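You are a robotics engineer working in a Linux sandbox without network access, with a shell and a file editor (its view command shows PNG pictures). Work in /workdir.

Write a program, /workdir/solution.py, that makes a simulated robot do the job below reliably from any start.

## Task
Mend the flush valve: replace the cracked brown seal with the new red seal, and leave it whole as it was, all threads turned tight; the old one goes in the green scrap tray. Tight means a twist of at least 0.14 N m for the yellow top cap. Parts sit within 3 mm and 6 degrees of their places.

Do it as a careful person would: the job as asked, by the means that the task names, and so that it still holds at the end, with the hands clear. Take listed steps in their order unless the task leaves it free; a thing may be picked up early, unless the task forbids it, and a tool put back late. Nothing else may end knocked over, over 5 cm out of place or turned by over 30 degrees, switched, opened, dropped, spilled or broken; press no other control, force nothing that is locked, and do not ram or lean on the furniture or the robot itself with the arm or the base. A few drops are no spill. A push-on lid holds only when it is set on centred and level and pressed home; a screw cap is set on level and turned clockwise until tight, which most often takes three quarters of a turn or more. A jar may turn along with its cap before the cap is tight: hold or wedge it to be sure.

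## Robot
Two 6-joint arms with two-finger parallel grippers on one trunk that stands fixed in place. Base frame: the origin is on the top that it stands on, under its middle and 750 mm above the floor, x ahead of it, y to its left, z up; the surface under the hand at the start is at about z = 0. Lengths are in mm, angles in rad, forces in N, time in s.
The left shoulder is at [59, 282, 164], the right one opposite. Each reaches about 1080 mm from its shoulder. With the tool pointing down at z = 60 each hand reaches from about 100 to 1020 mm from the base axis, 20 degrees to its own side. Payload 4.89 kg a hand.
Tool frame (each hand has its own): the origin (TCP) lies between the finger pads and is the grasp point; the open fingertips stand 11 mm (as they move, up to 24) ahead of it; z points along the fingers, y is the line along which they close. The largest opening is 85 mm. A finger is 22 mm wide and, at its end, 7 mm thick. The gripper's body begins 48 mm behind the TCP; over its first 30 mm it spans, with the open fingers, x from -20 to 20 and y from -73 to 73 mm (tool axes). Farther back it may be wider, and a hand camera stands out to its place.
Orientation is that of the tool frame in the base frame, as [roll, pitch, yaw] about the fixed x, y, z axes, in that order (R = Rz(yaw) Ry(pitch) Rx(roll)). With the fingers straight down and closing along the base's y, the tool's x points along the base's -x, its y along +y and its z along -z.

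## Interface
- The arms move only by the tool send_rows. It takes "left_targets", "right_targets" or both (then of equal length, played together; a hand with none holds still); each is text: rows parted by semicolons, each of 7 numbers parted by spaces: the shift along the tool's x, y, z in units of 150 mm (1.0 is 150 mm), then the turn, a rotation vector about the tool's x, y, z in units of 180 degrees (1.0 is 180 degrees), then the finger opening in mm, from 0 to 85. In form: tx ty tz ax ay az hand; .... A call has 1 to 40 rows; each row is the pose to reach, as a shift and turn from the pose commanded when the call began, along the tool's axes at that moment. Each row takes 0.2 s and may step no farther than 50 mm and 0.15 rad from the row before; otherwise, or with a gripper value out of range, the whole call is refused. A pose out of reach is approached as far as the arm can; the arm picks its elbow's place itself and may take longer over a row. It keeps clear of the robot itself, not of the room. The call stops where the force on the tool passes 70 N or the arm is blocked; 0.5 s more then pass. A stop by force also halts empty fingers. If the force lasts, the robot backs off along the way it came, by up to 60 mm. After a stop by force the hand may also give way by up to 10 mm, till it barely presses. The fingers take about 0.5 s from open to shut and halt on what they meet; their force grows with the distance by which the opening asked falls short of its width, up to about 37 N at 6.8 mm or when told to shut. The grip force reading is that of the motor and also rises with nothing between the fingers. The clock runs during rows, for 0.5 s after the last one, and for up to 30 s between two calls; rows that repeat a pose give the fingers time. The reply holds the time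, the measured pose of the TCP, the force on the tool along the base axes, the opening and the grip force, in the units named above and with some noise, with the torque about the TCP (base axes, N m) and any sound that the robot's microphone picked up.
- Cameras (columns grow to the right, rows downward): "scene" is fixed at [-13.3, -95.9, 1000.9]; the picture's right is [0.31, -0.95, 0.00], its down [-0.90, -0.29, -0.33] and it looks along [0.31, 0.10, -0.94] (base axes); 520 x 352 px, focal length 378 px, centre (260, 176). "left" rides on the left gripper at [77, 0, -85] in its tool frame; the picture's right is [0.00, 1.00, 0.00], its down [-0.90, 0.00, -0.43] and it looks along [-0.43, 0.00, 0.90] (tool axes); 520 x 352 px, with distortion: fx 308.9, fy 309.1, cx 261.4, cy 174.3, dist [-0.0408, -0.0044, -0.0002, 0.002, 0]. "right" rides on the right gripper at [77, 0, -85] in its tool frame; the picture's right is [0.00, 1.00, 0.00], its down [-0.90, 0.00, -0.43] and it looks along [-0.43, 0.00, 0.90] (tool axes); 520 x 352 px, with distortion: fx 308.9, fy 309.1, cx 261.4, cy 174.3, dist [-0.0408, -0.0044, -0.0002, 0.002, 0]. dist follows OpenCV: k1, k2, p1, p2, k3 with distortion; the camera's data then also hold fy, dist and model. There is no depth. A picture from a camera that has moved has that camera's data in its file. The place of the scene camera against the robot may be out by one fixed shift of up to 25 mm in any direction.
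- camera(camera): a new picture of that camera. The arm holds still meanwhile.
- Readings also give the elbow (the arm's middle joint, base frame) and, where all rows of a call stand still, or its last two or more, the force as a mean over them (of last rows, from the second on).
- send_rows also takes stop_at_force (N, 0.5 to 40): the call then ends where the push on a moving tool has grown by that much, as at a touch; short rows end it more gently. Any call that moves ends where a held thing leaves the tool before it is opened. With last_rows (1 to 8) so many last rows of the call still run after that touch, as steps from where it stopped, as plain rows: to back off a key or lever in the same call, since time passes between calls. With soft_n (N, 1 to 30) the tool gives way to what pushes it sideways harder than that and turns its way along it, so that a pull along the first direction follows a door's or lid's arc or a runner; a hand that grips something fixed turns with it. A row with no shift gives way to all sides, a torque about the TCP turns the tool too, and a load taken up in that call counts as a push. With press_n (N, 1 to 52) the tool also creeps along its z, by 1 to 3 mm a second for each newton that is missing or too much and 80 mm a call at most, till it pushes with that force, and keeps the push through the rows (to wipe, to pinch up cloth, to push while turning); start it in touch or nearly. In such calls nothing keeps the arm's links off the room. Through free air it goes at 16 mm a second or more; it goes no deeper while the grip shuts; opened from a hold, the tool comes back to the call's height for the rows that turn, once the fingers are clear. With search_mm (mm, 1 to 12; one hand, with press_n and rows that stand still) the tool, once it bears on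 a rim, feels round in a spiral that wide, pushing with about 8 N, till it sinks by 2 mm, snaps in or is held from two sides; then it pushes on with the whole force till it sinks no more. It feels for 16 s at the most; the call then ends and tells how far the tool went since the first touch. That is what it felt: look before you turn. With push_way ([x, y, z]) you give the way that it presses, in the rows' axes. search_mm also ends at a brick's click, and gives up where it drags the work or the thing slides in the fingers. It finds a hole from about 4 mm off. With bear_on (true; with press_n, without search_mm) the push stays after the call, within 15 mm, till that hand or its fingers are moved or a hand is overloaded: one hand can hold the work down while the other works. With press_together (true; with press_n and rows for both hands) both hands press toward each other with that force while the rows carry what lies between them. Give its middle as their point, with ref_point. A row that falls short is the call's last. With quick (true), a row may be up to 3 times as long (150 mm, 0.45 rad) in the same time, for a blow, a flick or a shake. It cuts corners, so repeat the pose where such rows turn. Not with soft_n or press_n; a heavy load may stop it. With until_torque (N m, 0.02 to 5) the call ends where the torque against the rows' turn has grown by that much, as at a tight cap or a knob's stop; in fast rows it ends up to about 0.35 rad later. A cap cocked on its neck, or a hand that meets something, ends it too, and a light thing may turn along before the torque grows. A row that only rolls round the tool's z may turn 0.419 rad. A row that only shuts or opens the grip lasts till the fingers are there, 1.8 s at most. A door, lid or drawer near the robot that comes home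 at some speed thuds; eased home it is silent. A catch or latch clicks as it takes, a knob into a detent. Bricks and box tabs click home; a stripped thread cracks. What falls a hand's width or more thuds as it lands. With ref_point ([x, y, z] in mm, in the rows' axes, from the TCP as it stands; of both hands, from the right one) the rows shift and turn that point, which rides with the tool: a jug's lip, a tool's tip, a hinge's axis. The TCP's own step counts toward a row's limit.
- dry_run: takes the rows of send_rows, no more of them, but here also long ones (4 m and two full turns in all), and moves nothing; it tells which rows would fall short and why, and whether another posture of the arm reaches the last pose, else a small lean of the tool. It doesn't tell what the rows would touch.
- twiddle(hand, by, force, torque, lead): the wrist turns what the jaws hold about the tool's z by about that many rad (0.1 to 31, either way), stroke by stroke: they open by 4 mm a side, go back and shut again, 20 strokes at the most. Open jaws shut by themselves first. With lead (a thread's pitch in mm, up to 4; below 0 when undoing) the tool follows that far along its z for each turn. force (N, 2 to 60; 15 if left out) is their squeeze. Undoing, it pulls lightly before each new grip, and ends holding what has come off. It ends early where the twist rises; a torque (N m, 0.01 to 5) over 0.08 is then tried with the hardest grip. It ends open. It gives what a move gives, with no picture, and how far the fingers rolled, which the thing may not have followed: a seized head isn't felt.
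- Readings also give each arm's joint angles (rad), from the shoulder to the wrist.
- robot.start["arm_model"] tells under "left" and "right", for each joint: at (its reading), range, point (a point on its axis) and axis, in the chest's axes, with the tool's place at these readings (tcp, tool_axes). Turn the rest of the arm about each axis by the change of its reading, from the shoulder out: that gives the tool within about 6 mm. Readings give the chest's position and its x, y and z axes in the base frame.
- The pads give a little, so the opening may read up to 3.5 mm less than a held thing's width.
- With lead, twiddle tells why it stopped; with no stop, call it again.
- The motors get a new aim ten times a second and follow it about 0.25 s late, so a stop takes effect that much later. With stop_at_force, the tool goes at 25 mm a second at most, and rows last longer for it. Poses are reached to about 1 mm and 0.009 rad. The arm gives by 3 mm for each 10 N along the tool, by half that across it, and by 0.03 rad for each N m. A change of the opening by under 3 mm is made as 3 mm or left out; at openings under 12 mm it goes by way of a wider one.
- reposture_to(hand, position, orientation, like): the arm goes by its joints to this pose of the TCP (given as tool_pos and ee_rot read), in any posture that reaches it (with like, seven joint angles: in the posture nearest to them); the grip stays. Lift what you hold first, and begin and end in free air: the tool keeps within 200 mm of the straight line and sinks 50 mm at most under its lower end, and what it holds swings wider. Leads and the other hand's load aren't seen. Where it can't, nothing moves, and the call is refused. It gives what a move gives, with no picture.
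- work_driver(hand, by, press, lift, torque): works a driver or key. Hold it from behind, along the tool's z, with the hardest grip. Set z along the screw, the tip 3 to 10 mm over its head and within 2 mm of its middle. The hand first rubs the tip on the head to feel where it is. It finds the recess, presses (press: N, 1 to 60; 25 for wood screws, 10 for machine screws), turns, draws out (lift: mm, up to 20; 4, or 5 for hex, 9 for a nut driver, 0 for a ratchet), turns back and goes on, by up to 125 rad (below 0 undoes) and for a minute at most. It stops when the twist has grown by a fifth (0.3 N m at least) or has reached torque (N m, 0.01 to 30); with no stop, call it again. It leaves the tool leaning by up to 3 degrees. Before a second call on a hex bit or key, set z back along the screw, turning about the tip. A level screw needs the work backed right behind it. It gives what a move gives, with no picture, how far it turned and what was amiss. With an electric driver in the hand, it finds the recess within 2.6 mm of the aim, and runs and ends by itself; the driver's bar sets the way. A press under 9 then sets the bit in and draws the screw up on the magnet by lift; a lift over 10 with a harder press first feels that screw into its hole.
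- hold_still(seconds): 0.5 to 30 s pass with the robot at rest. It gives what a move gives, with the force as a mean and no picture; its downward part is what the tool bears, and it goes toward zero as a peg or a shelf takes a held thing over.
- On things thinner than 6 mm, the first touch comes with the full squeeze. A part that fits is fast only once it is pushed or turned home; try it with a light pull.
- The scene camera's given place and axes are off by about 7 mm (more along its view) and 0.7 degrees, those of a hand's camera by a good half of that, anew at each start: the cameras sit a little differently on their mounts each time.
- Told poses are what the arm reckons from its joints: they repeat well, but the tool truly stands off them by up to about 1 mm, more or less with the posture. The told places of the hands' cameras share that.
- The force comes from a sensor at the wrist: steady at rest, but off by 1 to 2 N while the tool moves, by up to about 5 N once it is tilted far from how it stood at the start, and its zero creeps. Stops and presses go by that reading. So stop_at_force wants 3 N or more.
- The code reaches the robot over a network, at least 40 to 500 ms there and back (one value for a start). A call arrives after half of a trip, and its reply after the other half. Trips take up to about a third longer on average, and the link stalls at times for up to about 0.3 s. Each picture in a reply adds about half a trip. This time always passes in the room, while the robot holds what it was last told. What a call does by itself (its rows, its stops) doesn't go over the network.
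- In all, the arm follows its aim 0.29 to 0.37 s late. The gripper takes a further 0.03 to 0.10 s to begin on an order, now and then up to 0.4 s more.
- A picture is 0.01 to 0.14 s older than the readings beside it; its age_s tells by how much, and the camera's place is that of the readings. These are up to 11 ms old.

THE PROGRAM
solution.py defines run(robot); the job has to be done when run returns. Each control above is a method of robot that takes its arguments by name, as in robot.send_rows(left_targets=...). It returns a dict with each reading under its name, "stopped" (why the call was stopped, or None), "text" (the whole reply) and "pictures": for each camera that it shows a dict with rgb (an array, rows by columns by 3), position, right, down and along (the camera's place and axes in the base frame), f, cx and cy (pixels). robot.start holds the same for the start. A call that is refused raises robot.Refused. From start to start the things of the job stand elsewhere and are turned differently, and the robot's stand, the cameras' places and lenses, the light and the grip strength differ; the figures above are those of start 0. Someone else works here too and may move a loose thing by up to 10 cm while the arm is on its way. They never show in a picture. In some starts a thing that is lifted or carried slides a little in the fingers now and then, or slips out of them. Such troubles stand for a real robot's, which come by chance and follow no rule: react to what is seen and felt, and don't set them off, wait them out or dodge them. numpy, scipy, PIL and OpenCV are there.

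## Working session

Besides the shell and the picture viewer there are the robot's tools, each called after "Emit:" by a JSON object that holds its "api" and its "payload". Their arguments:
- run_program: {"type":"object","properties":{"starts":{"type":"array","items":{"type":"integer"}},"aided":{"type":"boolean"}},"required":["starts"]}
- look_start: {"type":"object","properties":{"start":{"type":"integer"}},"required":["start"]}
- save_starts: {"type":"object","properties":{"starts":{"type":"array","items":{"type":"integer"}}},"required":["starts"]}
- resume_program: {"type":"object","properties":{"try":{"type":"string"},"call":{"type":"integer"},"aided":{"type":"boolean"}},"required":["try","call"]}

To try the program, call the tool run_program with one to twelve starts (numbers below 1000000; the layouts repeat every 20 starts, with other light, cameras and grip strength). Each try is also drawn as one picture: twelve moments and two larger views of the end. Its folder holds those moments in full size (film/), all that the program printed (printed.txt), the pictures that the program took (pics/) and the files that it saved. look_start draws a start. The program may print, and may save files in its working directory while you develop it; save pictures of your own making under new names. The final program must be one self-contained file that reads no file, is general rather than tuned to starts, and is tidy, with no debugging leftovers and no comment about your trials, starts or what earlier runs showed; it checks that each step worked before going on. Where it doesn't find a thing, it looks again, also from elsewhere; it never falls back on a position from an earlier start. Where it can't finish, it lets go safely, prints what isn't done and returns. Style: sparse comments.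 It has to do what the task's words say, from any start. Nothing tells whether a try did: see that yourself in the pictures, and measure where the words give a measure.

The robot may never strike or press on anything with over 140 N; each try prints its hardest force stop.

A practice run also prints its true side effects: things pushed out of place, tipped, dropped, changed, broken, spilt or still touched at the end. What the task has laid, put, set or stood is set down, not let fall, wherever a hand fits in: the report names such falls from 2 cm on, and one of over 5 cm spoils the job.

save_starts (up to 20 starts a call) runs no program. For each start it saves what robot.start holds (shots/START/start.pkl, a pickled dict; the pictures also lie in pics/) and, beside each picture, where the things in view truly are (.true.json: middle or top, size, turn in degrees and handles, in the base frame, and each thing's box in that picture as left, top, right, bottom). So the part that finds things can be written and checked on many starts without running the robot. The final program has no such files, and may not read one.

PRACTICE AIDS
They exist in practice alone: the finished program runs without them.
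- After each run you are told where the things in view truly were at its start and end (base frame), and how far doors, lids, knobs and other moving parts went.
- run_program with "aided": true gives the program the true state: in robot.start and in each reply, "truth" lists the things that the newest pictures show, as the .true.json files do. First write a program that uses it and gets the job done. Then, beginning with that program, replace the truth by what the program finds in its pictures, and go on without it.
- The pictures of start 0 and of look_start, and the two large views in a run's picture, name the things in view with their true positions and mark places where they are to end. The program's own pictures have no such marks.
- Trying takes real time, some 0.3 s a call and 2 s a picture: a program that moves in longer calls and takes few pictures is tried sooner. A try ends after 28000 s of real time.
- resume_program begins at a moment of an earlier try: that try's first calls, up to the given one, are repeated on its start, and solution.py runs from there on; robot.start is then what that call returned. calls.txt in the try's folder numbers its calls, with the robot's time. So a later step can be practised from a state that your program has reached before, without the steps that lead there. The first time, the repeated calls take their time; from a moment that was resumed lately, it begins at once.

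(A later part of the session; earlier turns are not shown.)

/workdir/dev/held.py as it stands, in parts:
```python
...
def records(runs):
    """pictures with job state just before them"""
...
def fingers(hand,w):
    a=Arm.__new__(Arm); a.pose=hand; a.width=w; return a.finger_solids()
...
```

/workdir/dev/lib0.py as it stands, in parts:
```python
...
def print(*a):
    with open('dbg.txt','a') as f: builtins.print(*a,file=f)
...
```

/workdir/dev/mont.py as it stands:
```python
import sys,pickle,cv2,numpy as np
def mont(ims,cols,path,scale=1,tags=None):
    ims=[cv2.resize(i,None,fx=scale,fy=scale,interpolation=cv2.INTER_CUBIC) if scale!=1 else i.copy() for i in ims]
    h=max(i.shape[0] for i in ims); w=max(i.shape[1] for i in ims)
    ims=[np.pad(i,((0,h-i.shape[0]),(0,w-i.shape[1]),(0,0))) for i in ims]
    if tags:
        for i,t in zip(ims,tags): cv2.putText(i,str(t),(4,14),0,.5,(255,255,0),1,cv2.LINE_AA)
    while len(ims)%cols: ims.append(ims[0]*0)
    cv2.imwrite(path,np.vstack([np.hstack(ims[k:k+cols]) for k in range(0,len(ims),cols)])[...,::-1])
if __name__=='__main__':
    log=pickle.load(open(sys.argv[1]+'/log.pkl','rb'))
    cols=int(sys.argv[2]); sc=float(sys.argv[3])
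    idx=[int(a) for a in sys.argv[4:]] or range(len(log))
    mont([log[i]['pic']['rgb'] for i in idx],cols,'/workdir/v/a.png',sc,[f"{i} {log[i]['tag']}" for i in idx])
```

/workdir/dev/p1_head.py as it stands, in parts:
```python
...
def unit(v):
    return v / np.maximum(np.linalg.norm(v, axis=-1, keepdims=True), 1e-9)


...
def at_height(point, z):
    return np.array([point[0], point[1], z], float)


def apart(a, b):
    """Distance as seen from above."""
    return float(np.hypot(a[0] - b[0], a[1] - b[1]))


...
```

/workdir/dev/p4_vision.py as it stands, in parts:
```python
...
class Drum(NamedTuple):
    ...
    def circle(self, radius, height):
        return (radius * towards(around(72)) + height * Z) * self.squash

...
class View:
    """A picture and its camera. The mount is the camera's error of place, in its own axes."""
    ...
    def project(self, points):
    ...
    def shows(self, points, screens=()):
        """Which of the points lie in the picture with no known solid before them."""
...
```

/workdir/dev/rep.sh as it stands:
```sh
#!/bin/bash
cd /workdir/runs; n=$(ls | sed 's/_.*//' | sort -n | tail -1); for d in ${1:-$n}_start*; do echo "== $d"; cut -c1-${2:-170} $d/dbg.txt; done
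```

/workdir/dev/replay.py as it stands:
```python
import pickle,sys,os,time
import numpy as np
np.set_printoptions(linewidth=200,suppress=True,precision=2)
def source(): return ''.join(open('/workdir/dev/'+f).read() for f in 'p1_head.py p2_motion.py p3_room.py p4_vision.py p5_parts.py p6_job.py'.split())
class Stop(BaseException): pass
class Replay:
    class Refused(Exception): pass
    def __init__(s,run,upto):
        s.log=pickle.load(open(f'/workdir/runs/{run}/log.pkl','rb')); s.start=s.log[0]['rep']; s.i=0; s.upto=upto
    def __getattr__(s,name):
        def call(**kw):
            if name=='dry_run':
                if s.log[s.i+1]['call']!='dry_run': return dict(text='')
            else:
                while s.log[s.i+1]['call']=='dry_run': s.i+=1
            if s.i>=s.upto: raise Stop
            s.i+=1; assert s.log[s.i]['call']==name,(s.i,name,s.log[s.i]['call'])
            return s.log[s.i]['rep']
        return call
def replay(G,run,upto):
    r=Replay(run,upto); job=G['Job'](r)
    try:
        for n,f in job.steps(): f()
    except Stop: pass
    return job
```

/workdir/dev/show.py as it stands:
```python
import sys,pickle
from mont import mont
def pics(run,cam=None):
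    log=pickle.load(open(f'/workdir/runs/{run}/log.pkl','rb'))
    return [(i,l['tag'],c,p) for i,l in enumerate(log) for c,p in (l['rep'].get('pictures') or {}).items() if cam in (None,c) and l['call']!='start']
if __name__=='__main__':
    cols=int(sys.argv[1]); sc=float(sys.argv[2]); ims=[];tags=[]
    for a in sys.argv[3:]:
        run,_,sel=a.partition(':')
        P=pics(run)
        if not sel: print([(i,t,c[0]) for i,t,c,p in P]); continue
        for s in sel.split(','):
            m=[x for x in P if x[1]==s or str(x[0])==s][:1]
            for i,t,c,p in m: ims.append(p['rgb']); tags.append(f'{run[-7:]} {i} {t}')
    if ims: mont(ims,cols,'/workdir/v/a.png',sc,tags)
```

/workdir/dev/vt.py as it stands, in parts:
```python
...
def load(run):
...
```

Emit:
{"api": "run_program", "payload": {"starts": [20,21,23,24,25,29,30,31,32,33,34,36], "aided": true}}

```text
start 20: the program ran to its end; ended at 564 s after 222 calls; force stops 0; side effects: none; picture: runs/013_start20/film.png
truly, at the start (base frame, mm): new red seal middle [225.0, -145.0, 25.0], turned -90.0 degrees; grey lift tube middle [255.0, 45.0, 128.0], turned -90.0 degrees; blue float middle [255.0, 45.0, 141.0], turned -90.0 degrees; yellow top cap middle [255.0, 45.0, 190.0], turned -90.0 degrees; cracked brown seal middle [255.0, 45.0, 75.0], turned -90.0 degrees; valve scrap top [240.0, 210.0, 12.0], turned -90.0 degrees; flush valve leaflet middle [539.0, 23.0, 133.0], turned -88.0 degrees; pale blue wash basin middle [530.0, -537.0, 50.0], turned -90.0 degrees; small orange t-shirt middle [529.0, -546.0, 36.0], its own corners (two of the hem, then the upper outer ends) [[615.0, -532.0, 6.0], [537.0, -550.0, 5.0], [481.0, -447.0, 5.0], [586.0, -620.0, 5.0]], the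 middle of its top edge [439.0, -518.0, 6.0], 21% lying open; green scrap tray middle [240.0, 210.0, 21.0], turned -90.0 degrees; flush valve body middle [255.0, 26.0, 103.0], turned -90.0 degrees; valve repair board middle [285.0, 35.0, 31.0], turned -90.0 degrees
truly, at the end (base frame, mm): new red seal middle [254.0, 44.0, 75.0], turned -30.0 degrees; grey lift tube middle [254.0, 43.0, 128.0], turned -149.0 degrees; blue float middle [254.0, 43.0, 141.0], turned -148.0 degrees; yellow top cap middle [254.0, 44.0, 190.0], turned 9.0 degrees; cracked brown seal middle [237.0, 208.0, 15.0], turned 0.0 degrees; valve scrap top [240.0, 210.0, 12.0], turned -90.0 degrees; green scrap tray middle [240.0, 210.0, 21.0], turned -90.0 degrees; small orange t-shirt middle [529.0, -546.0, 36.0], its own corners (two of the hem, then the upper outer ends) [[615.0, -532.0, 6.0], [537.0, -550.0, 5.0], [481.0, -447.0, 5.0], [586.0, -620.0, 5.0]], the middle of its top edge [439.0, -518.0, 6.0], 21% lying open; pale blue wash basin middle [530.0, -537.0, 50.0], turned -90.0 degrees; flush valve body middle [254.0, 25.0, 103.0], turned -89.0 degrees
yellow cap: it is not where it was
The valve has its new seal and is tight; the old seal is in the scrap tray.

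start 21: the program ran to its end; ended at 525 s after 203 calls; force stops 0; side effects: none; picture: runs/013_start21/film.png
truly, at the start (base frame, mm): new red seal middle [175.0, -145.0, 25.0], turned -90.0 degrees; grey lift tube middle [205.0, 45.0, 128.0], turned -90.0 degrees; blue float middle [205.0, 45.0, 141.0], turned -90.0 degrees; yellow top cap middle [205.0, 45.0, 190.0], turned -90.0 degrees; cracked brown seal middle [205.0, 45.0, 75.0], turned -90.0 degrees; valve scrap top [190.0, 210.0, 12.0], turned -90.0 degrees; flush valve leaflet middle [499.0, 87.0, 133.0], turned -91.0 degrees; pale blue wash basin middle [480.0, -537.0, 50.0], turned -90.0 degrees; small orange t-shirt middle [479.0, -546.0, 36.0], its own corners (two of the hem, then the upper outer ends) [[565.0, -532.0, 6.0], [487.0, -550.0, 5.0], [431.0, -447.0, 5.0], [536.0, -620.0, 5.0]], the middle of its top edge [389.0, -518.0, 6.0], 21% lying open; green scrap tray middle [190.0, 210.0, 21.0], turned -90.0 degrees
truly, at the end (base frame, mm): new red seal middle [205.0, 44.0, 75.0], turned -44.0 degrees; grey lift tube middle [204.0, 43.0, 128.0], turned -119.0 degrees; blue float middle [203.0, 44.0, 141.0], turned -119.0 degrees; yellow top cap middle [205.0, 44.0, 190.0], turned -90.0 degrees; cracked brown seal middle [189.0, 208.0, 15.0], turned 1.0 degrees; valve scrap top [190.0, 210.0, 12.0], turned -90.0 degrees; small orange t-shirt middle [479.0, -546.0, 36.0], its own corners (two of the hem, then the upper outer ends) [[565.0, -532.0, 6.0], [487.0, -550.0, 5.0], [431.0, -447.0, 5.0], [536.0, -620.0, 5.0]], the middle of its top edge [389.0, -518.0, 6.0], 21% lying open; pale blue wash basin middle [480.0, -537.0, 50.0], turned -90.0 degrees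; green scrap tray middle [190.0, 210.0, 21.0], turned -90.0 degrees; flush valve leaflet middle [499.0, 87.0, 133.0], turned -91.0 degrees
The valve has its new seal and is tight; the old seal is in the scrap tray.

start 23: the program ran to its end; ended at 608 s after 236 calls; force stops 0; side effects: none; picture: runs/013_start23/film.png
truly, at the start (base frame, mm): new red seal middle [225.0, 5.0, 25.0], turned -90.0 degrees; grey lift tube middle [255.0, 195.0, 128.0], turned -90.0 degrees; blue float middle [255.0, 195.0, 141.0], turned -90.0 degrees; yellow top cap middle [255.0, 195.0, 190.0], turned -90.0 degrees; cracked brown seal middle [255.0, 195.0, 75.0], turned -90.0 degrees; valve scrap top [240.0, 360.0, 12.0], turned -90.0 degrees; small orange t-shirt middle [529.0, -396.0, 36.0], its own corners (two of the hem, then the upper outer ends) [[615.0, -382.0, 6.0], [537.0, -400.0, 5.0], [481.0, -297.0, 5.0], [586.0, -470.0, 5.0]], the middle of its top edge [439.0, -368.0, 6.0], 21% lying open; pale blue wash basin middle [530.0, -387.0, 50.0], turned -90.0 degrees; flush valve body middle [255.0, 176.0, 103.0], turned -90.0 degrees; green scrap tray middle [240.0, 360.0, 21.0], turned -90.0 degrees
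truly, at the end (base frame, mm): new red seal middle [254.0, 196.0, 75.0], turned -60.0 degrees; grey lift tube middle [254.0, 196.0, 128.0], turned -89.0 degrees; blue float middle [253.0, 196.0, 141.0], turned -88.0 degrees; yellow top cap middle [254.0, 196.0, 190.0], turned -35.0 degrees; cracked brown seal middle [240.0, 359.0, 15.0], turned -136.0 degrees; valve scrap top [240.0, 360.0, 12.0], turned -90.0 degrees; green scrap tray middle [240.0, 360.0, 21.0], turned -90.0 degrees; clothes peg middle [282.0, -628.0, 110.0], turned -89.0 degrees; clothes peg jaw middle [271.0, -628.0, 110.0], turned to -0.0 degrees (shut 0.0, open 18.0); small orange t-shirt middle [529.0, -396.0, 36.0], its own corners (two of the hem, then the upper outer ends) [[615.0, -382.0, 6.0], [537.0, -400.0, 5.0], [481.0, -297.0, 5.0], [586.0, -470.0, 5.0]], the middle of its top edge [439.0, -368.0, 6.0], 21% lying open; pale blue wash basin middle [530.0, -387.0, 50.0], turned -90.0 degrees; flush valve body middle [255.0, 177.0, 103.0], turned -89.0 degrees; valve repair board middle [285.0, 185.0, 31.0], turned -90.0 degrees; flush valve leaflet middle [563.0, 190.0, 133.0], turned -89.0 degrees; peg tray middle [220.0, -720.0, 118.0], turned -90.0 degrees; scrubbing brush middle [481.0, -753.0, 142.0], turned 100.0 degrees
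truly, parts that move: clothes peg jaw turns from 0 (shut) to 18 (open) degrees: -0 at the start, -0 to -0 on the way, -0 at the end
red seal: it sticks on the rod
The valve has its new seal and is tight; the old seal is in the scrap tray.

start 24: the program ran to its end; ended at 588 s after 203 calls; force stops 0; side effects: none; picture: runs/013_start24/film.png
truly, at the start (base frame, mm): new red seal middle [225.0, -95.0, 25.0], turned -90.0 degrees; grey lift tube middle [255.0, 95.0, 128.0], turned -90.0 degrees; blue float middle [255.0, 95.0, 141.0], turned -90.0 degrees; yellow top cap middle [255.0, 95.0, 190.0], turned -90.0 degrees; cracked brown seal middle [255.0, 95.0, 75.0], turned -90.0 degrees; valve scrap top [240.0, 260.0, 12.0], turned -90.0 degrees; small orange t-shirt middle [529.0, -496.0, 36.0], its own corners (two of the hem, then the upper outer ends) [[615.0, -482.0, 6.0], [537.0, -500.0, 5.0], [481.0, -397.0, 5.0], [586.0, -570.0, 5.0]], the middle of its top edge [439.0, -468.0, 6.0], 21% lying open; pale blue wash basin middle [530.0, -487.0, 50.0], turned -90.0 degrees; flush valve body middle [255.0, 76.0, 103.0], turned -90.0 degrees; green scrap tray middle [240.0, 260.0, 21.0], turned -90.0 degrees; valve repair board middle [285.0, 85.0, 31.0], turned -90.0 degrees; flush valve leaflet middle [549.0, 83.0, 133.0], turned -88.0 degrees
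truly, at the end (base frame, mm): new red seal middle [254.0, 95.0, 75.0], turned -59.0 degrees; grey lift tube middle [254.0, 94.0, 128.0], turned -103.0 degrees; blue float middle [253.0, 93.0, 141.0], turned -103.0 degrees; yellow top cap middle [254.0, 95.0, 190.0], turned -73.0 degrees; cracked brown seal middle [242.0, 262.0, 15.0], turned -90.0 degrees; valve scrap top [240.0, 260.0, 12.0], turned -90.0 degrees; green scrap tray middle [240.0, 260.0, 21.0], turned -90.0 degrees; small orange t-shirt middle [529.0, -496.0, 36.0], its own corners (two of the hem, then the upper outer ends) [[615.0, -482.0, 6.0], [537.0, -500.0, 5.0], [481.0, -397.0, 5.0], [586.0, -570.0, 5.0]], the middle of its top edge [439.0, -468.0, 6.0], 21% lying open; pale blue wash basin middle [530.0, -487.0, 50.0], turned -90.0 degrees; flush valve body middle [254.0, 76.0, 103.0], turned -89.0 degrees; valve repair board middle [284.0, 85.0, 31.0], turned -90.0 degrees; flush valve leaflet middle [549.0, 83.0, 133.0], turned -88.0 degrees
lift tube: there is no clear way for the arm
The valve has its new seal and is tight; the old seal is in the scrap tray.

start 25: the program ran to its end; ended at 571 s after 194 calls; force stops 0; side effects: none; picture: runs/013_start25/film.png
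truly, at the start (base frame, mm): new red seal middle [225.0, -145.0, 25.0], turned -90.0 degrees; grey lift tube middle [255.0, 45.0, 128.0], turned -90.0 degrees; blue float middle [255.0, 45.0, 141.0], turned -90.0 degrees; yellow top cap middle [255.0, 45.0, 190.0], turned -90.0 degrees; cracked brown seal middle [255.0, 45.0, 75.0], turned -90.0 degrees; valve scrap top [240.0, 210.0, 12.0], turned -90.0 degrees; flush valve leaflet middle [552.0, -3.0, 133.0], turned -90.0 degrees; pale blue wash basin middle [530.0, -537.0, 50.0], turned -90.0 degrees; small orange t-shirt middle [529.0, -546.0, 36.0], its own corners (two of the hem, then the upper outer ends) [[615.0, -532.0, 6.0], [537.0, -550.0, 5.0], [481.0, -447.0, 5.0], [586.0, -620.0, 5.0]], the middle of its top edge [439.0, -518.0, 6.0], 21% lying open; green scrap tray middle [240.0, 210.0, 21.0], turned -90.0 degrees; flush valve body middle [255.0, 26.0, 103.0], turned -90.0 degrees; valve repair board middle [285.0, 35.0, 31.0], turned -90.0 degrees
truly, at the end (base frame, mm): new red seal middle [254.0, 45.0, 75.0], turned -60.0 degrees; grey lift tube middle [254.0, 45.0, 128.0], turned -149.0 degrees; blue float middle [255.0, 44.0, 141.0], turned -149.0 degrees; yellow top cap middle [255.0, 45.0, 190.0], turned -70.0 degrees; cracked brown seal middle [240.0, 210.0, 15.0], turned -150.0 degrees; valve scrap top [240.0, 210.0, 12.0], turned -90.0 degrees; green scrap tray middle [240.0, 210.0, 21.0], turned -90.0 degrees; small orange t-shirt middle [529.0, -546.0, 36.0], its own corners (two of the hem, then the upper outer ends) [[615.0, -532.0, 6.0], [537.0, -550.0, 5.0], [481.0, -447.0, 5.0], [586.0, -620.0, 5.0]], the middle of its top edge [439.0, -518.0, 6.0], 21% lying open; pale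 blue wash basin middle [530.0, -537.0, 50.0], turned -90.0 degrees; flush valve body middle [255.0, 26.0, 103.0], turned -89.0 degrees
The valve has its new seal and is tight; the old seal is in the scrap tray.

start 29: the program ran to its end; ended at 560 s after 197 calls; force stops 0; side effects: none; picture: runs/013_start29/film.png
truly, at the start (base frame, mm): new red seal middle [225.0, -145.0, 25.0], turned -90.0 degrees; grey lift tube middle [255.0, 45.0, 128.0], turned -90.0 degrees; blue float middle [255.0, 45.0, 141.0], turned -90.0 degrees; yellow top cap middle [255.0, 45.0, 190.0], turned -90.0 degrees; cracked brown seal middle [255.0, 45.0, 75.0], turned -90.0 degrees; valve scrap top [240.0, 210.0, 12.0], turned -90.0 degrees; flush valve body middle [255.0, 26.0, 103.0], turned -90.0 degrees; green scrap tray middle [240.0, 210.0, 21.0], turned -90.0 degrees; flush valve leaflet middle [563.0, -7.0, 133.0], turned -90.0 degrees; pale blue wash basin middle [530.0, -537.0, 50.0], turned -90.0 degrees; small orange t-shirt middle [529.0, -546.0, 36.0], its own corners (two of the hem, then the upper outer ends) [[615.0, -532.0, 6.0], [537.0, -550.0, 5.0], [481.0, -447.0, 5.0], [586.0, -620.0, 5.0]], the middle of its top edge [439.0, -518.0, 6.0], 21% lying open; valve repair board middle [285.0, 35.0, 31.0], turned -90.0 degrees
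truly, at the end (base frame, mm): new red seal middle [256.0, 44.0, 75.0], turned -61.0 degrees; grey lift tube middle [255.0, 44.0, 128.0], turned -151.0 degrees; blue float middle [254.0, 43.0, 141.0], turned -152.0 degrees; cracked brown seal middle [241.0, 212.0, 15.0], turned -165.0 degrees; valve scrap top [240.0, 210.0, 12.0], turned -90.0 degrees; green scrap tray middle [240.0, 210.0, 21.0], turned -90.0 degrees; small orange t-shirt middle [529.0, -546.0, 36.0], its own corners (two of the hem, then the upper outer ends) [[615.0, -532.0, 6.0], [537.0, -550.0, 5.0], [481.0, -447.0, 5.0], [586.0, -620.0, 5.0]], the middle of its top edge [439.0, -518.0, 6.0], 21% lying open; pale blue wash basin middle [530.0, -537.0, 50.0], turned -90.0 degrees; flush valve body middle [255.0, 25.0, 103.0], turned -90.0 degrees
The valve has its new seal and is tight; the old seal is in the scrap tray.

start 30: the program ran to its end; ended at 567 s after 198 calls; force stops 0; side effects: none; picture: runs/013_start30/film.png
truly, at the start (base frame, mm): new red seal middle [275.0, -145.0, 25.0], turned -90.0 degrees; grey lift tube middle [305.0, 45.0, 128.0], turned -90.0 degrees; blue float middle [305.0, 45.0, 141.0], turned -90.0 degrees; yellow top cap middle [305.0, 45.0, 190.0], turned -90.0 degrees; cracked brown seal middle [305.0, 45.0, 75.0], turned -90.0 degrees; valve scrap top [290.0, 210.0, 12.0], turned -90.0 degrees; flush valve body middle [305.0, 26.0, 103.0], turned -90.0 degrees; flush valve leaflet middle [582.0, 6.0, 133.0], turned -91.0 degrees; valve repair board middle [335.0, 35.0, 31.0], turned -90.0 degrees; green scrap tray middle [290.0, 210.0, 21.0], turned -90.0 degrees
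truly, at the end (base frame, mm): new red seal middle [305.0, 45.0, 75.0], turned -59.0 degrees; grey lift tube middle [304.0, 45.0, 128.0], turned -118.0 degrees; blue float middle [303.0, 45.0, 141.0], turned -118.0 degrees; yellow top cap middle [305.0, 45.0, 190.0], turned -85.0 degrees; cracked brown seal middle [289.0, 209.0, 15.0], turned -88.0 degrees; valve scrap top [290.0, 210.0, 12.0], turned -90.0 degrees; green scrap tray middle [290.0, 210.0, 21.0], turned -90.0 degrees; small orange t-shirt middle [579.0, -546.0, 36.0], its own corners (two of the hem, then the upper outer ends) [[665.0, -532.0, 6.0], [587.0, -550.0, 5.0], [531.0, -447.0, 5.0], [636.0, -620.0, 5.0]], the middle of its top edge [489.0, -518.0, 6.0], 21% lying open; pale blue wash basin middle [580.0, -537.0, 50.0], turned -90.0 degrees; flush valve body middle [305.0, 26.0, 103.0], turned -89.0 degrees
lift tube: there is no clear way for the arm
The valve has its new seal and is tight; the old seal is in the scrap tray.

start 31: the program ran to its end; ended at 848 s after 380 calls; force stops 0; side effects: none; picture: runs/013_start31/film.png
truly, at the start (base frame, mm): new red seal middle [225.0, -145.0, 25.0], turned -90.0 degrees; grey lift tube middle [255.0, 45.0, 128.0], turned -90.0 degrees; blue float middle [255.0, 45.0, 141.0], turned -90.0 degrees; yellow top cap middle [255.0, 45.0, 190.0], turned -90.0 degrees; cracked brown seal middle [255.0, 45.0, 75.0], turned -90.0 degrees; valve scrap top [240.0, 210.0, 12.0], turned -90.0 degrees; green scrap tray middle [240.0, 210.0, 21.0], turned -90.0 degrees; flush valve body middle [255.0, 26.0, 103.0], turned -90.0 degrees; flush valve leaflet middle [546.0, 89.0, 133.0], turned -88.0 degrees; pale blue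 wash basin middle [530.0, -537.0, 50.0], turned -90.0 degrees; small orange t-shirt middle [529.0, -546.0, 36.0], its own corners (two of the hem, then the upper outer ends) [[615.0, -532.0, 6.0], [537.0, -550.0, 5.0], [481.0, -447.0, 5.0], [586.0, -620.0, 5.0]], the middle of its top edge [439.0, -518.0, 6.0], 21% lying open; valve repair board middle [285.0, 35.0, 31.0], turned -90.0 degrees
truly, at the end (base frame, mm): new red seal middle [255.0, 44.0, 75.0], turned 3.0 degrees; grey lift tube middle [254.0, 44.0, 128.0], turned -64.0 degrees; blue float middle [254.0, 44.0, 141.0], turned -64.0 degrees; yellow top cap middle [254.0, 45.0, 190.0], turned -59.0 degrees; cracked brown seal middle [241.0, 211.0, 15.0], turned 90.0 degrees; valve scrap top [239.0, 210.0, 12.0], turned -90.0 degrees; green scrap tray middle [239.0, 210.0, 21.0], turned -90.0 degrees; small orange t-shirt middle [529.0, -546.0, 36.0], its own corners (two of the hem, then the upper outer ends) [[615.0, -532.0, 6.0], [537.0, -550.0, 5.0], [481.0, -447.0, 5.0], [586.0, -620.0, 5.0]], the middle of its top edge [439.0, -518.0, 6.0], 21% lying open; pale blue wash basin middle [530.0, -537.0, 50.0], turned -90.0 degrees; flush valve leaflet middle [546.0, 89.0, 133.0], turned -88.0 degrees; flush valve body middle [255.0, 26.0, 103.0], turned -89.0 degrees
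brown seal: the tray is not where it was
red seal: it sticks on the rod
The valve has its new seal and is tight; the old seal is in the scrap tray.

start 32: the program ran to its end; ended at 527 s after 195 calls; force stops 0; side effects: none; picture: runs/013_start32/film.png
truly, at the start (base frame, mm): new red seal middle [225.0, -145.0, 25.0], turned -90.0 degrees; grey lift tube middle [255.0, 45.0, 128.0], turned -90.0 degrees; blue float middle [255.0, 45.0, 141.0], turned -90.0 degrees; yellow top cap middle [255.0, 45.0, 190.0], turned -90.0 degrees; cracked brown seal middle [255.0, 45.0, 75.0], turned -90.0 degrees; valve scrap top [240.0, 210.0, 12.0], turned -90.0 degrees; flush valve body middle [255.0, 26.0, 103.0], turned -90.0 degrees; green scrap tray middle [240.0, 210.0, 21.0], turned -90.0 degrees; pale blue wash basin middle [530.0, -537.0, 50.0], turned -90.0 degrees; small orange t-shirt middle [529.0, -546.0, 36.0], its own corners (two of the hem, then the upper outer ends) [[615.0, -532.0, 6.0], [537.0, -550.0, 5.0], [481.0, -447.0, 5.0], [586.0, -620.0, 5.0]], the middle of its top edge [439.0, -518.0, 6.0], 21% lying open; flush valve leaflet middle [558.0, 61.0, 133.0], turned -83.0 degrees; valve repair board middle [285.0, 35.0, 31.0], turned -90.0 degrees
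truly, at the end (base frame, mm): new red seal middle [254.0, 45.0, 75.0], turned -59.0 degrees; grey lift tube middle [253.0, 44.0, 128.0], turned -149.0 degrees; blue float middle [254.0, 44.0, 141.0], turned -149.0 degrees; yellow top cap middle [254.0, 44.0, 190.0], turned -70.0 degrees; cracked brown seal middle [242.0, 209.0, 15.0], turned -178.0 degrees; valve scrap top [240.0, 210.0, 12.0], turned -90.0 degrees; green scrap tray middle [240.0, 210.0, 21.0], turned -90.0 degrees; small orange t-shirt middle [529.0, -546.0, 36.0], its own corners (two of the hem, then the upper outer ends) [[615.0, -532.0, 6.0], [537.0, -550.0, 5.0], [481.0, -447.0, 5.0], [586.0, -620.0, 5.0]], the middle of its top edge [439.0, -518.0, 6.0], 21% lying open; pale blue wash basin middle [530.0, -537.0, 50.0], turned -90.0 degrees; flush valve body middle [254.0, 25.0, 103.0], turned -89.0 degrees; flush valve leaflet middle [558.0, 61.0, 133.0], turned -83.0 degrees
The valve has its new seal and is tight; the old seal is in the scrap tray.

start 33: the program ran to its end; ended at 552 s after 195 calls; force stops 0; side effects: none; picture: runs/013_start33/film.png
truly, at the start (base frame, mm): new red seal middle [175.0, -145.0, 25.0], turned -90.0 degrees; grey lift tube middle [205.0, 45.0, 128.0], turned -90.0 degrees; blue float middle [205.0, 45.0, 141.0], turned -90.0 degrees; yellow top cap middle [205.0, 45.0, 190.0], turned -90.0 degrees; cracked brown seal middle [205.0, 45.0, 75.0], turned -90.0 degrees; valve scrap top [190.0, 210.0, 12.0], turned -90.0 degrees; flush valve leaflet middle [503.0, -2.0, 133.0], turned -90.0 degrees; pale blue wash basin middle [480.0, -537.0, 50.0], turned -90.0 degrees; small orange t-shirt middle [479.0, -546.0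, 36.0], its own corners (two of the hem, then the upper outer ends) [[565.0, -532.0, 6.0], [487.0, -550.0, 5.0], [431.0, -447.0, 5.0], [536.0, -620.0, 5.0]], the middle of its top edge [389.0, -518.0, 6.0], 21% lying open; green scrap tray middle [190.0, 210.0, 21.0], turned -90.0 degrees
truly, at the end (base frame, mm): new red seal middle [206.0, 45.0, 75.0], turned -58.0 degrees; grey lift tube middle [205.0, 44.0, 128.0], turned -119.0 degrees; blue float middle [204.0, 44.0, 141.0], turned -119.0 degrees; yellow top cap middle [205.0, 44.0, 190.0], turned 162.0 degrees; cracked brown seal middle [190.0, 211.0, 15.0], turned -164.0 degrees; valve scrap top [190.0, 210.0, 12.0], turned -90.0 degrees; small orange t-shirt middle [479.0, -546.0, 36.0], its own corners (two of the hem, then the upper outer ends) [[565.0, -532.0, 6.0], [487.0, -550.0, 5.0], [431.0, -447.0, 5.0], [536.0, -620.0, 5.0]], the middle of its top edge [389.0, -518.0, 6.0], 21% lying open; pale blue wash basin middle [480.0, -537.0, 50.0], turned -90.0 degrees; green scrap tray middle [190.0, 210.0, 21.0], turned -90.0 degrees; clothes peg middle [232.0, -778.0, 110.0], turned -89.0 degrees
truly, parts that move: clothes peg jaw turns from 0 (shut) to 18 (open) degrees: -0 at the start, -0 to -0 on the way, -0 at the end; clothes peg jaw turns from 0 (shut) to 18 (open) degrees: -0 at the start, -0 to -0 on the way, -0 at the end
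The valve has its new seal and is tight; the old seal is in the scrap tray.

start 34: the program ran to its end; ended at 535 s after 212 calls; force stops 0; side effects: none; picture: runs/013_start34/film.png
truly, at the start (base frame, mm): new red seal middle [225.0, -145.0, 25.0], turned -90.0 degrees; grey lift tube middle [255.0, 45.0, 128.0], turned -90.0 degrees; blue float middle [255.0, 45.0, 141.0], turned -90.0 degrees; yellow top cap middle [255.0, 45.0, 190.0], turned -90.0 degrees; cracked brown seal middle [255.0, 45.0, 75.0], turned -90.0 degrees; valve scrap top [240.0, 210.0, 12.0], turned -90.0 degrees; green scrap tray middle [240.0, 210.0, 21.0], turned -90.0 degrees; flush valve body middle [255.0, 26.0, 103.0], turned -90.0 degrees; flush valve leaflet middle [546.0, 64.0, 133.0], turned -87.0 degrees; pale blue wash basin middle [530.0, -537.0, 50.0], turned -90.0 degrees; small orange t-shirt middle [529.0, -546.0, 36.0], its own corners (two of the hem, then the upper outer ends) [[615.0, -532.0, 6.0], [537.0, -550.0, 5.0], [481.0, -447.0, 5.0], [586.0, -620.0, 5.0]], the middle of its top edge [439.0, -518.0, 6.0], 21% lying open; valve repair board middle [285.0, 35.0, 31.0], turned -90.0 degrees
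truly, at the end (base frame, mm): new red seal middle [256.0, 46.0, 75.0], turned -60.0 degrees; grey lift tube middle [255.0, 45.0, 128.0], turned -150.0 degrees; blue float middle [254.0, 45.0, 141.0], turned -151.0 degrees; yellow top cap middle [256.0, 45.0, 190.0], turned 153.0 degrees; cracked brown seal middle [239.0, 211.0, 15.0], turned -119.0 degrees; valve scrap top [240.0, 210.0, 12.0], turned -90.0 degrees; green scrap tray middle [240.0, 210.0, 21.0], turned -90.0 degrees; small orange t-shirt middle [529.0, -546.0, 36.0], its own corners (two of the hem, then the upper outer ends) [[615.0, -532.0, 6.0], [537.0, -550.0, 5.0], [481.0, -447.0, 5.0], [586.0, -620.0, 5.0]], the middle of its top edge [439.0, -518.0, 6.0], 21% lying open; pale blue wash basin middle [530.0, -537.0, 50.0], turned -90.0 degrees; flush valve leaflet middle [546.0, 64.0, 133.0], turned -87.0 degrees; flush valve body middle [256.0, 26.0, 103.0], turned -90.0 degrees
yellow cap: it is not where it was
The valve has its new seal and is tight; the old seal is in the scrap tray.

start 36: the program ran to its end; ended at 514 s after 230 calls; force stops 0; side effects: none; picture: runs/013_start36/film.png
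truly, at the start (base frame, mm): new red seal middle [125.0, -145.0, 25.0], turned -90.0 degrees; blue float middle [155.0, 45.0, 141.0], turned -90.0 degrees; yellow top cap middle [155.0, 45.0, 190.0], turned -90.0 degrees; cracked brown seal middle [155.0, 45.0, 75.0], turned -90.0 degrees; valve scrap top [140.0, 210.0, 12.0], turned -90.0 degrees; flush valve leaflet middle [467.0, -24.0, 133.0], turned -95.0 degrees; pale blue wash basin middle [430.0, -537.0, 50.0], turned -90.0 degrees; small orange t-shirt middle [429.0, -546.0, 36.0], its own corners (two of the hem, then the upper outer ends) [[515.0, -532.0, 6.0], [437.0, -550.0, 5.0], [381.0, -447.0, 5.0], [486.0, -620.0, 5.0]], the middle of its top edge [339.0, -518.0, 6.0], 21% lying open; flush valve body middle [155.0, 26.0, 103.0], turned -90.0 degrees
truly, at the end (base frame, mm): new red seal middle [155.0, 46.0, 75.0], turned -60.0 degrees; grey lift tube middle [154.0, 46.0, 128.0], turned -120.0 degrees; blue float middle [154.0, 47.0, 141.0], turned -119.0 degrees; yellow top cap middle [155.0, 46.0, 190.0], turned 146.0 degrees; cracked brown seal middle [138.0, 207.0, 15.0], turned 0.0 degrees; valve scrap top [140.0, 210.0, 12.0], turned -90.0 degrees; small orange t-shirt middle [429.0, -546.0, 36.0], its own corners (two of the hem, then the upper outer ends) [[515.0, -532.0, 6.0], [437.0, -550.0, 5.0], [381.0, -447.0, 5.0], [486.0, -620.0, 5.0]], the middle of its top edge [339.0, -518.0, 6.0], 21% lying open; pale blue wash basin middle [430.0, -537.0, 50.0], turned -90.0 degrees; green scrap tray middle [140.0, 210.0, 21.0], turned -90.0 degrees; flush valve leaflet middle [467.0, -24.0, 133.0], turned -95.0 degrees
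The valve has its new seal and is tight; the old seal is in the scrap tray.
```

```bash
cd /workdir/dev && ./rep.sh 013 140 | grep -v -e 'calib True' -e 'free True' -e 'takes True' | awk '/hold carry (red|lif|yel)  err/ {split($0,a,"err \\["); split(a[2],b,"[],]"); if (b[1]^2+b[2]^2<2.2) next} {print}' | grep -v "seek red seal err"
```

```text
== 013_start20
133@330 hold slide_on.red red  err [-0.5,-0.9,0.4] tilt 0 0 in [-2.2,0.6,12.8] -32 w 53.7 az 30 0.86/1
137@335 hold slide_on.red red  err [-0.9,-0.5,0.6] tilt 0 0 in [-2.2,0.1,12.9] -32 w 53.7 az 30 0.89/1
177@408 spot yellow cap NONE 0.00/2
177@408 TROUBLE pick.yel it is not where it was [370.5,105.8,76.9]
181@414 spot yellow cap NONE 0.00/2
184@417 spot yellow cap NONE 0.00/2
193@430 seek yellow cap err [-0.3,-0.3,-1.3] tilt 0 0 0.90/39
222@564 END cpu 45 dry 0
== 013_start21
129@318 hold carry red  err [-0.7,-1.4,-0.5] tilt 0 0 in [-2.1,0.4,13.1] -32 w 53.5 az 45 0.79/1
133@323 hold slide_on.red red  err [-1.5,-1.1,-0.6] tilt 0 0 in [-2.1,0.2,13.3] -32 w 53.5 az 45 0.80/1
137@328 hold slide_on.red red  err [-1.2,-2.0,-0.8] tilt 0 0 in [-2.2,0.4,13.1] -32 w 53.5 az 45 0.82/1
182@405 hold pick.yel yel SLID err [1.5,0.9,0.8] tilt 2 0 in [1.0,0.5,12.2] -1 w 36.0 az 60 0.61/64
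203@525 END cpu 41 dry 0
== 013_start23
105@292 hold carry bro  err [-1.0,0.4,-0.7] tilt 0 0 in [-0.7,-0.1,14.8] -32 w 51.9 az 0 0.74/64
131@346 hold carry red  err [-0.8,-1.4,-0.2] tilt 0 1 in [-1.1,-0.0,13.7] -31 w 51.9 az 45 0.92/1
135@351 hold slide_on.red red  err [-0.5,-1.3,-0.9] tilt 0 1 in [-1.1,-0.1,13.7] -31 w 51.9 az 45 0.91/1
139@356 hold slide_on.red red  err [-0.8,-1.1,-0.4] tilt 0 0 in [-0.7,-0.2,13.6] -31 w 51.9 az 45 0.91/1
145@371 TROUBLE slide_on.red it sticks on the rod [259.9,198.8,93.2]
170@413 hold carry red  err [0.3,-1.6,-0.2] tilt 0 0 in [-0.3,0.2,13.2] -32 w 53.4 az 60 0.91/1
219@507 hold carry yel  err [1.7,-1.1,0.4] tilt 0 2 in [1.5,-0.2,12.7] 2 w 35.1 az -45 0.73/1
236@608 END cpu 45 dry 0
== 013_start24
48@116 free False [4.7] 0.81/1
83@252 TROUBLE set_aside.lif/carry there is no clear way for the arm [254.0,92.6,307.8]
137@376 hold carry red  err [-1.6,-0.7,0.2] tilt 0 0 in [-1.9,-0.2,14.1] -32 w 51.4 az 45 0.85/1
203@588 END cpu 49 dry 0
== 013_start25
194@571 END cpu 40 dry 0
== 013_start29
103@302 hold carry bro SLID err [-1.8,-2.6,-0.1] tilt 4 4 in [-0.7,-0.2,15.5] -36 w 51.6 az 60 0.79/1
131@350 hold carry red  err [-1.4,-0.9,-0.2] tilt 0 0 in [0.0,-0.4,14.8] -32 w 51.6 az 45 0.96/1
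180@454 hold carry yel  err [-0.3,-2.0,1.5] tilt 3 3 in [1.4,0.5,12.2] 0 w 35.6 az -60 0.67/1
197@560 END cpu 42 dry 0
== 013_start30
77@238 TROUBLE set_aside.lif/carry there is no clear way for the arm [305.8,43.3,308.2]
175@439 hold pick.yel yel  err [0.4,0.6,-0.9] tilt 3 0 in [1.7,0.1,13.4] 3 w 35.3 az 60 0.59/64
181@460 hold carry yel  err [0.5,-1.6,0.8] tilt 3 3 in [2.4,-0.3,11.7] 0 w 35.3 az -60 0.71/1
198@567 END cpu 52 dry 0
== 013_start31
54@190 free False [0.1,0.1,24.1] 0.49/3
129@346 hold carry bro SLID err [-3.0,-6.0,-1.6] tilt 8 6 in [-1.0,-0.3,11.1] -22 w 51.7 az 61 0.59/1
134@349 TROUBLE scrap.bro the tray is not where it was [241.1,211.8,70.1]
164@410 hold carry bro  err [-1.2,1.0,-1.8] tilt 1 3 in [-1.6,0.0,19.3] 3 w 52.0 az -45 0.56/64
190@469 hold carry red  err [-1.6,-1.4,0.2] tilt 0 0 in [-0.2,-0.1,15.6] -32 w 53.6 az 45 0.73/1
194@474 hold slide_on.red red  err [-1.9,-1.9,0.1] tilt 0 0 in [-0.1,-0.1,16.0] -31 w 53.6 az 45 0.69/1
198@479 hold slide_on.red red  err [-1.3,-1.6,-0.1] tilt 1 0 in [-0.1,-0.2,15.4] -31 w 53.3 az 45 0.72/1
202@484 hold slide_on.red red  err [-1.5,-2.3,-0.8] tilt 0 0 in [-0.2,-0.1,15.0] -31 w 53.3 az 45 0.71/1
206@488 hold slide_on.red red  err [-1.8,-1.4,-0.3] tilt 0 0 in [-0.1,0.1,15.0] -31 w 53.3 az 45 0.69/1
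210@493 hold slide_on.red red  err [-1.6,-2.0,0.1] tilt 0 0 in [-0.0,-0.1,14.6] -31 w 53.3 az 45 0.71/1
214@498 hold slide_on.red red  err [-0.9,-1.8,0.5] tilt 0 0 in [-0.3,0.1,14.2] -31 w 53.3 az 45 0.71/1
218@503 hold slide_on.red red  err [-1.1,-1.5,0.3] tilt 0 0 in [0.1,-0.2,14.6] -31 w 53.3 az 45 0.70/1
222@507 hold slide_on.red red  err [-1.2,-1.7,0.2] tilt 0 0 in [-0.0,-0.0,14.5] -31 w 53.3 az 45 0.70/1
226@512 hold slide_on.red red  err [-1.5,-1.5,0.2] tilt 0 0 in [0.3,0.3,14.7] -31 w 53.3 az 45 0.71/1
230@517 hold slide_on.red red  err [-1.5,-1.7,0.2] tilt 0 0 in [-0.1,0.1,14.4] -31 w 53.3 az 45 0.70/1
234@522 hold slide_on.red red  err [-1.2,-2.0,0.2] tilt 0 0 in [-0.1,0.1,14.6] -31 w 53.3 az 45 0.69/1
238@526 hold slide_on.red red  err [-1.1,-2.0,0.1] tilt 0 0 in [0.3,-0.0,14.6] -31 w 53.3 az 45 0.73/1
242@539 TROUBLE slide_on.red it sticks on the rod [258.5,47.7,93.7]
267@582 hold carry red  err [-0.9,-1.5,0.8] tilt 0 1 in [-1.1,-0.1,12.5] -32 w 52.7 az 75 0.69/64
271@592 hold slide_on.red red  err [-1.3,-1.9,0.4] tilt 0 0 in [-1.3,-0.3,12.6] -32 w 52.7 az 75 0.74/1
275@597 hold slide_on.red red  err [-0.3,-2.3,0.1] tilt 0 0 in [-1.3,-0.0,12.9] -32 w 52.7 az 75 0.71/1
279@602 hold slide_on.red red  err [-1.0,-2.4,0.7] tilt 0 1 in [-1.3,-0.2,13.0] -32 w 52.7 az 75 0.74/1
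283@606 hold slide_on.red red  err [-0.6,-2.5,0.2] tilt 0 1 in [-1.3,-0.1,13.1] -32 w 52.7 az 75 0.65/1
287@611 hold slide_on.red red  err [-0.7,-2.9,-0.5] tilt 0 0 in [-1.3,-0.2,13.0] -32 w 52.7 az 75 0.70/1
291@616 hold slide_on.red red  err [-0.7,-1.8,0.3] tilt 0 1 in [-1.1,-0.0,13.0] -32 w 52.7 az 75 0.66/1
295@621 hold slide_on.red red  err [-0.9,-2.2,0.3] tilt 0 0 in [-1.4,-0.3,13.0] -32 w 52.7 az 75 0.69/1
299@626 hold slide_on.red red  err [-1.0,-2.7,0.4] tilt 0 1 in [-1.6,-0.5,13.2] -32 w 52.7 az 75 0.68/1
303@630 hold slide_on.red red  err [-0.4,-2.5,0.3] tilt 0 1 in [-1.5,-0.1,13.1] -32 w 52.7 az 75 0.68/1
307@635 hold slide_on.red red  err [-1.5,-2.7,0.3] tilt 0 0 in [-1.5,-0.5,13.1] -32 w 52.7 az 75 0.65/1
311@640 hold slide_on.red red  err [-0.8,-3.0,0.3] tilt 0 0 in [-1.5,-0.5,13.1] -32 w 52.7 az 75 0.69/1
315@644 hold slide_on.red red  err [-1.1,-2.9,0.2] tilt 0 0 in [-1.4,-0.1,13.3] -32 w 52.7 az 75 0.66/1
363@744 hold carry yel  err [-0.2,-1.6,1.7] tilt 1 2 in [2.4,0.2,11.5] -3 w 34.7 az -60 0.65/1
380@848 END cpu 67 dry 0
== 013_start32
103@282 hold carry bro  err [-1.5,-0.4,-0.8] tilt 0 0 in [-2.0,-0.3,14.3] -32 w 51.9 az 45 0.74/64
174@405 hold pick.yel yel SLID err [1.0,1.7,1.1] tilt 2 0 in [1.1,0.0,12.4] -2 w 35.1 az 60 0.66/64
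195@527 END cpu 51 dry 0
== 013_start33
195@551 END cpu 40 dry 0
== 013_start34
152@362 hold carry lif  err [1.1,2.1,1.5] tilt 0 0 in [1.7,0.2,13.1] -11 w 22.0 az 60 0.64/1
168@392 spot yellow cap NONE 0.00/2
168@392 TROUBLE pick.yel it is not where it was [368.4,106.6,76.7]
172@397 spot yellow cap NONE 0.00/2
175@401 spot yellow cap NONE 0.00/2
184@413 seek yellow cap err [-0.3,-0.1,-1.0] tilt 0 0 0.92/39
195@432 hold carry yel  err [-0.7,-1.4,1.7] tilt 1 1 in [2.4,0.1,10.7] -2 w 35.6 az 255 0.96/1
212@535 END cpu 43 dry 0
== 013_start36
73@133 free False [4.6] 0.92/1
157@313 hold carry red  err [-1.3,-1.4,-0.1] tilt 0 1 in [-0.7,-0.2,14.3] -31 w 52.0 az 45 0.77/1
161@318 hold slide_on.red red  err [-1.7,-1.7,-0.8] tilt 0 0 in [-0.6,-0.1,14.4] -31 w 52.0 az 45 0.74/1
165@323 hold slide_on.red red  err [-1.2,-1.8,-0.2] tilt 0 1 in [-0.4,0.1,14.2] -31 w 52.0 az 45 0.76/1
213@410 hold carry yel  err [0.6,-1.4,0.8] tilt 1 1 in [1.8,0.3,12.0] -2 w 35.2 az -75 0.69/1
230@514 END cpu 34 dry 24
```

```bash
cd /workdir/dev && python3 - <<'EOF'
import pickle,numpy as np
for r,a,b in (('013_start23',136,146),('013_start31',236,243),('013_start25',0,0)):
    log=pickle.load(open(f'/workdir/runs/{r}/log.pkl','rb'))
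    if not b: ii=[i for i,l in enumerate(log) if l['tag']=='slide_on.red']; a,b=ii[0],ii[-1]
    for i in range(a,b):
        l=log[i]
        if l['call']=='send_rows': p=l['rep']; print(r[-2:],i,l['kw'],p['left_tool_pos'],p['left_contact_force'],p['left_ft_torque'],p['left_width'],(p['stopped'] or '')[:30])
EOF
python3 show.py 2 1.5 013_start23:139,149 013_start31:129,134
```

```text
23 136 {} [262.2, 201.9, 209.7] [-0.4, -3.7, -1.4] [0.42, 0.05, -0.21] 51.9 
23 137 {'stop_at_force': 4} [262.2, 202.1, 206.0] [0.5, -3.4, -0.8] [0.37, 0.12, -0.2] 51.9 stopped in row 6 (left hand): 
23 138 {} [262.0, 202.0, 213.9] [-0.3, -3.5, -2.1] [0.35, 0.11, -0.21] 51.9 
23 140 {} [259.8, 198.4, 210.3] [-0.2, -3.4, -1.3] [0.38, 0.07, -0.21] 51.9 
23 141 {'stop_at_force': 4} [259.3, 198.8, 194.5] [-0.2, -3.8, -1.2] [0.44, 0.06, -0.22] 51.9 
23 142 {'stop_at_force': 6} [259.4, 198.9, 191.8] [-0.2, -3.1, -1.4] [0.39, 0.09, -0.22] 51.9 stopped in row 3 (left hand): 
23 143 {'stop_at_force': 8} [259.5, 198.7, 93.5] [0.3, -3.3, -0.9] [0.36, 0.12, -0.21] 51.9 stopped in row 27 (left hand):
23 144 {'stop_at_force': 12} [259.7, 198.7, 93.4] [-0.2, -3.5, 1.9] [0.39, 0.07, -0.2] 51.9 
23 145 {'stop_at_force': 6} [259.9, 198.8, 93.2] [-0.2, -3.2, -1.0] [0.37, 0.07, -0.22] 51.9 stopped in row 3 (left hand): 
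31 236 {'stop_at_force': 4} [260.3, 47.2, 207.6] [0.7, 1.9, 2.4] [-0.02, -0.05, 0.05] 53.3 stopped in row 5 (left hand): 
31 237 {} [260.1, 47.3, 215.7] [0.0, 1.6, 1.3] [-0.01, -0.06, 0.05] 53.3 
31 239 {} [257.8, 48.4, 211.3] [0.3, 1.0, 2.2] [0.1, -0.08, 0.02] 53.3 
31 240 {'stop_at_force': 4} [258.0, 48.1, 195.2] [0.5, 0.8, 1.4] [0.06, -0.01, -0.01] 53.3 
31 241 {'stop_at_force': 6} [258.3, 47.7, 93.8] [0.9, 1.3, 1.4] [0.03, 0.04, 0.01] 53.3 
31 242 {'stop_at_force': 6} [258.5, 47.7, 93.7] [0.7, 1.4, 1.9] [0.03, 0.0, 0.02] 53.3 stopped in row 3 (left hand): 
25 129 {} [257.8, 49.8, 209.8] [0.1, 0.0, -1.0] [-0.08, 0.07, -0.01] 52.5 
25 130 {'stop_at_force': 4} [257.6, 49.9, 193.7] [0.3, 0.0, -1.2] [-0.08, 0.12, -0.01] 52.5 
25 131 {'stop_at_force': 6} [257.7, 49.7, 92.3] [0.3, 0.0, 0.0] [-0.06, 0.1, 0.03] 52.5 
25 132 {'stop_at_force': 6} [257.4, 49.9, 86.3] [0.3, 0.0, -0.6] [-0.08, 0.13, 0.01] 52.5 stopped in row 8 (left hand): 
25 133 {} [257.2, 50.1, 87.8] [-0.1, 0.0, -1.7] [-0.09, 0.11, -0.01] 52.5 
25 134 {} [257.3, 50.2, 87.8] [0.1, 0.3, -1.4] [-0.11, 0.11, 0.0] 72.4 
```

View /workdir/v/a.png

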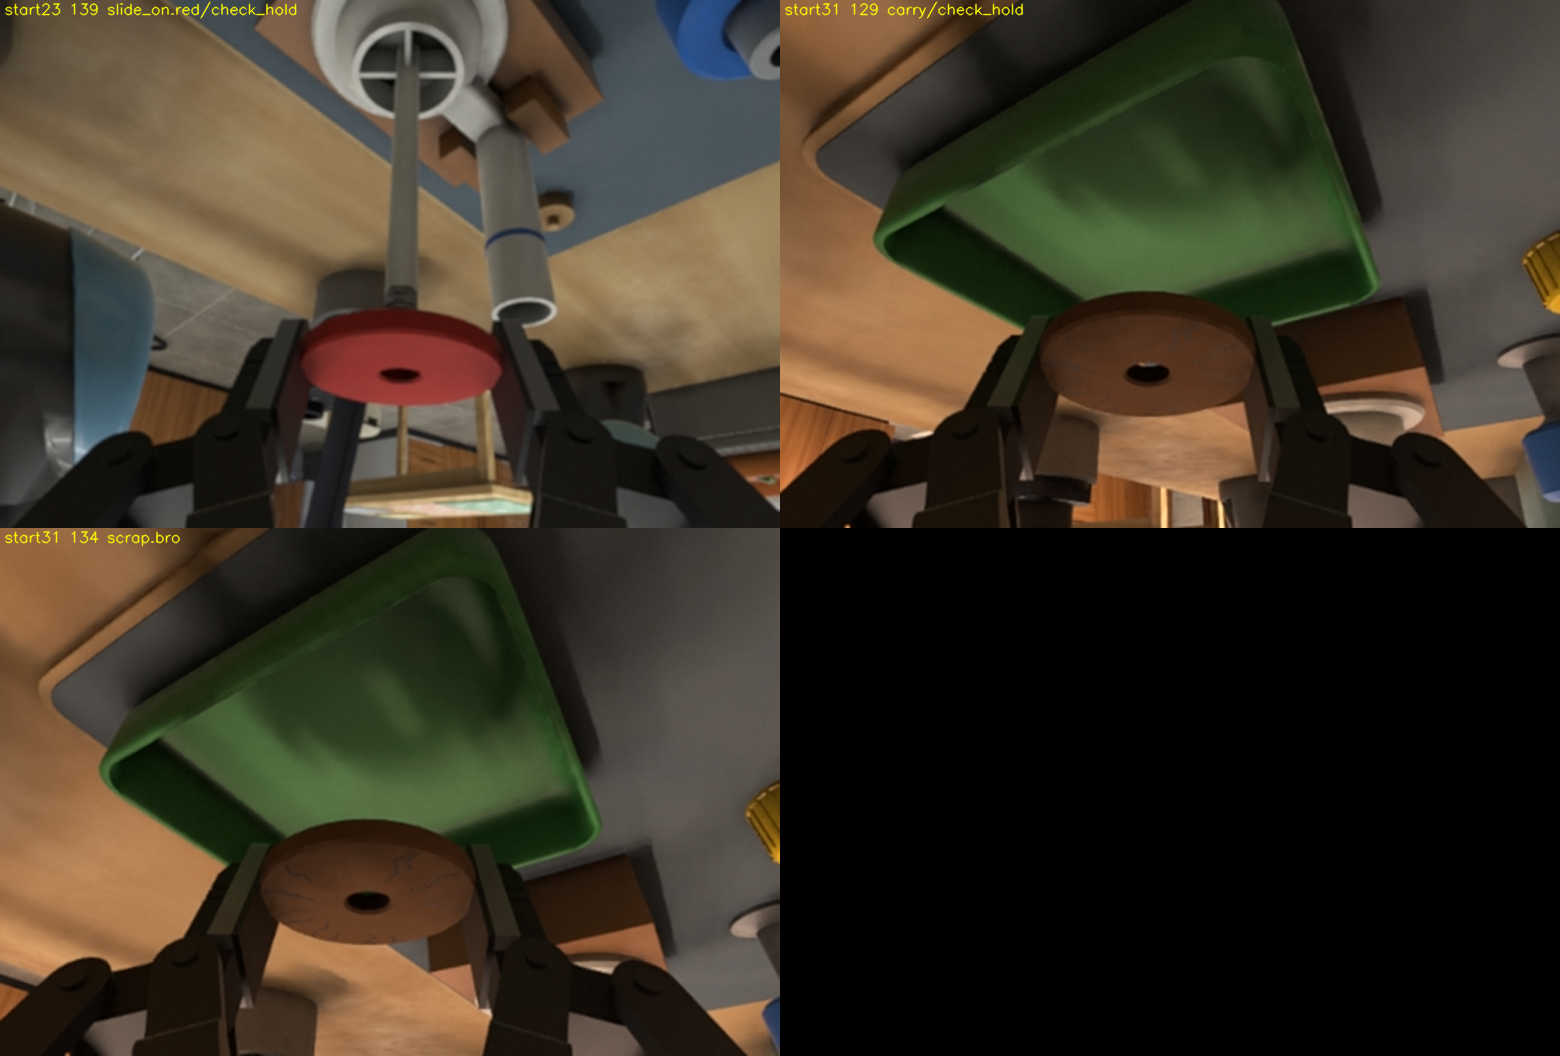

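```bash
cd /workdir/dev && python3 - <<'EOF'
from held import *
from mont import mont
ims=[];tags=[]
for run in ['013_start23','013_start25','013_start32']:
    best=[]
    for d in records([run]):
        t=d['truth']; b=t.get('flush valve body')
        if not b or any(n in t and 70<t[n]['centre'][2]<130 and apart(t[n]['centre'],np.add(b['centre'],(0,19,0)))<8 for n in ('new red seal','cracked brown seal','grey lift tube')): continue
        v=View(d['pic'],d['mount'],fingers(d['hand'],d['w'])); P=at_height(np.add(b['centre'],(0,19,0)),76)
        if v.shows(P[None])[0]:
            ray=P-v.camera.p; best.append((np.linalg.norm(ray)/np.hypot(*unit(ray)[:2]),d['i'],v,P))
    for s,i,v,P in sorted(best,key=lambda x:x[0])[:2]:
        c=v.project(P); im=cv2.getRectSubPix(v.rgb.astype(np.uint8),(90,90),tuple(c)); im=cv2.resize(im,None,fx=4,fy=4,interpolation=cv2.INTER_CUBIC)
        for z in (72,78): q=((v.project(at_height(P,z)+8*np.cross(Z,unit(at_height(P-v.camera.p,0))))-c+45)*4).astype(int); cv2.circle(im,tuple(q),2,(255,0,0),-1)
        ims.append(im); tags.append(f'{run[-2:]} {i}')
mont(ims,3,'/workdir/v/a.png',1,tags)
EOF
```

```text
(no output)
```

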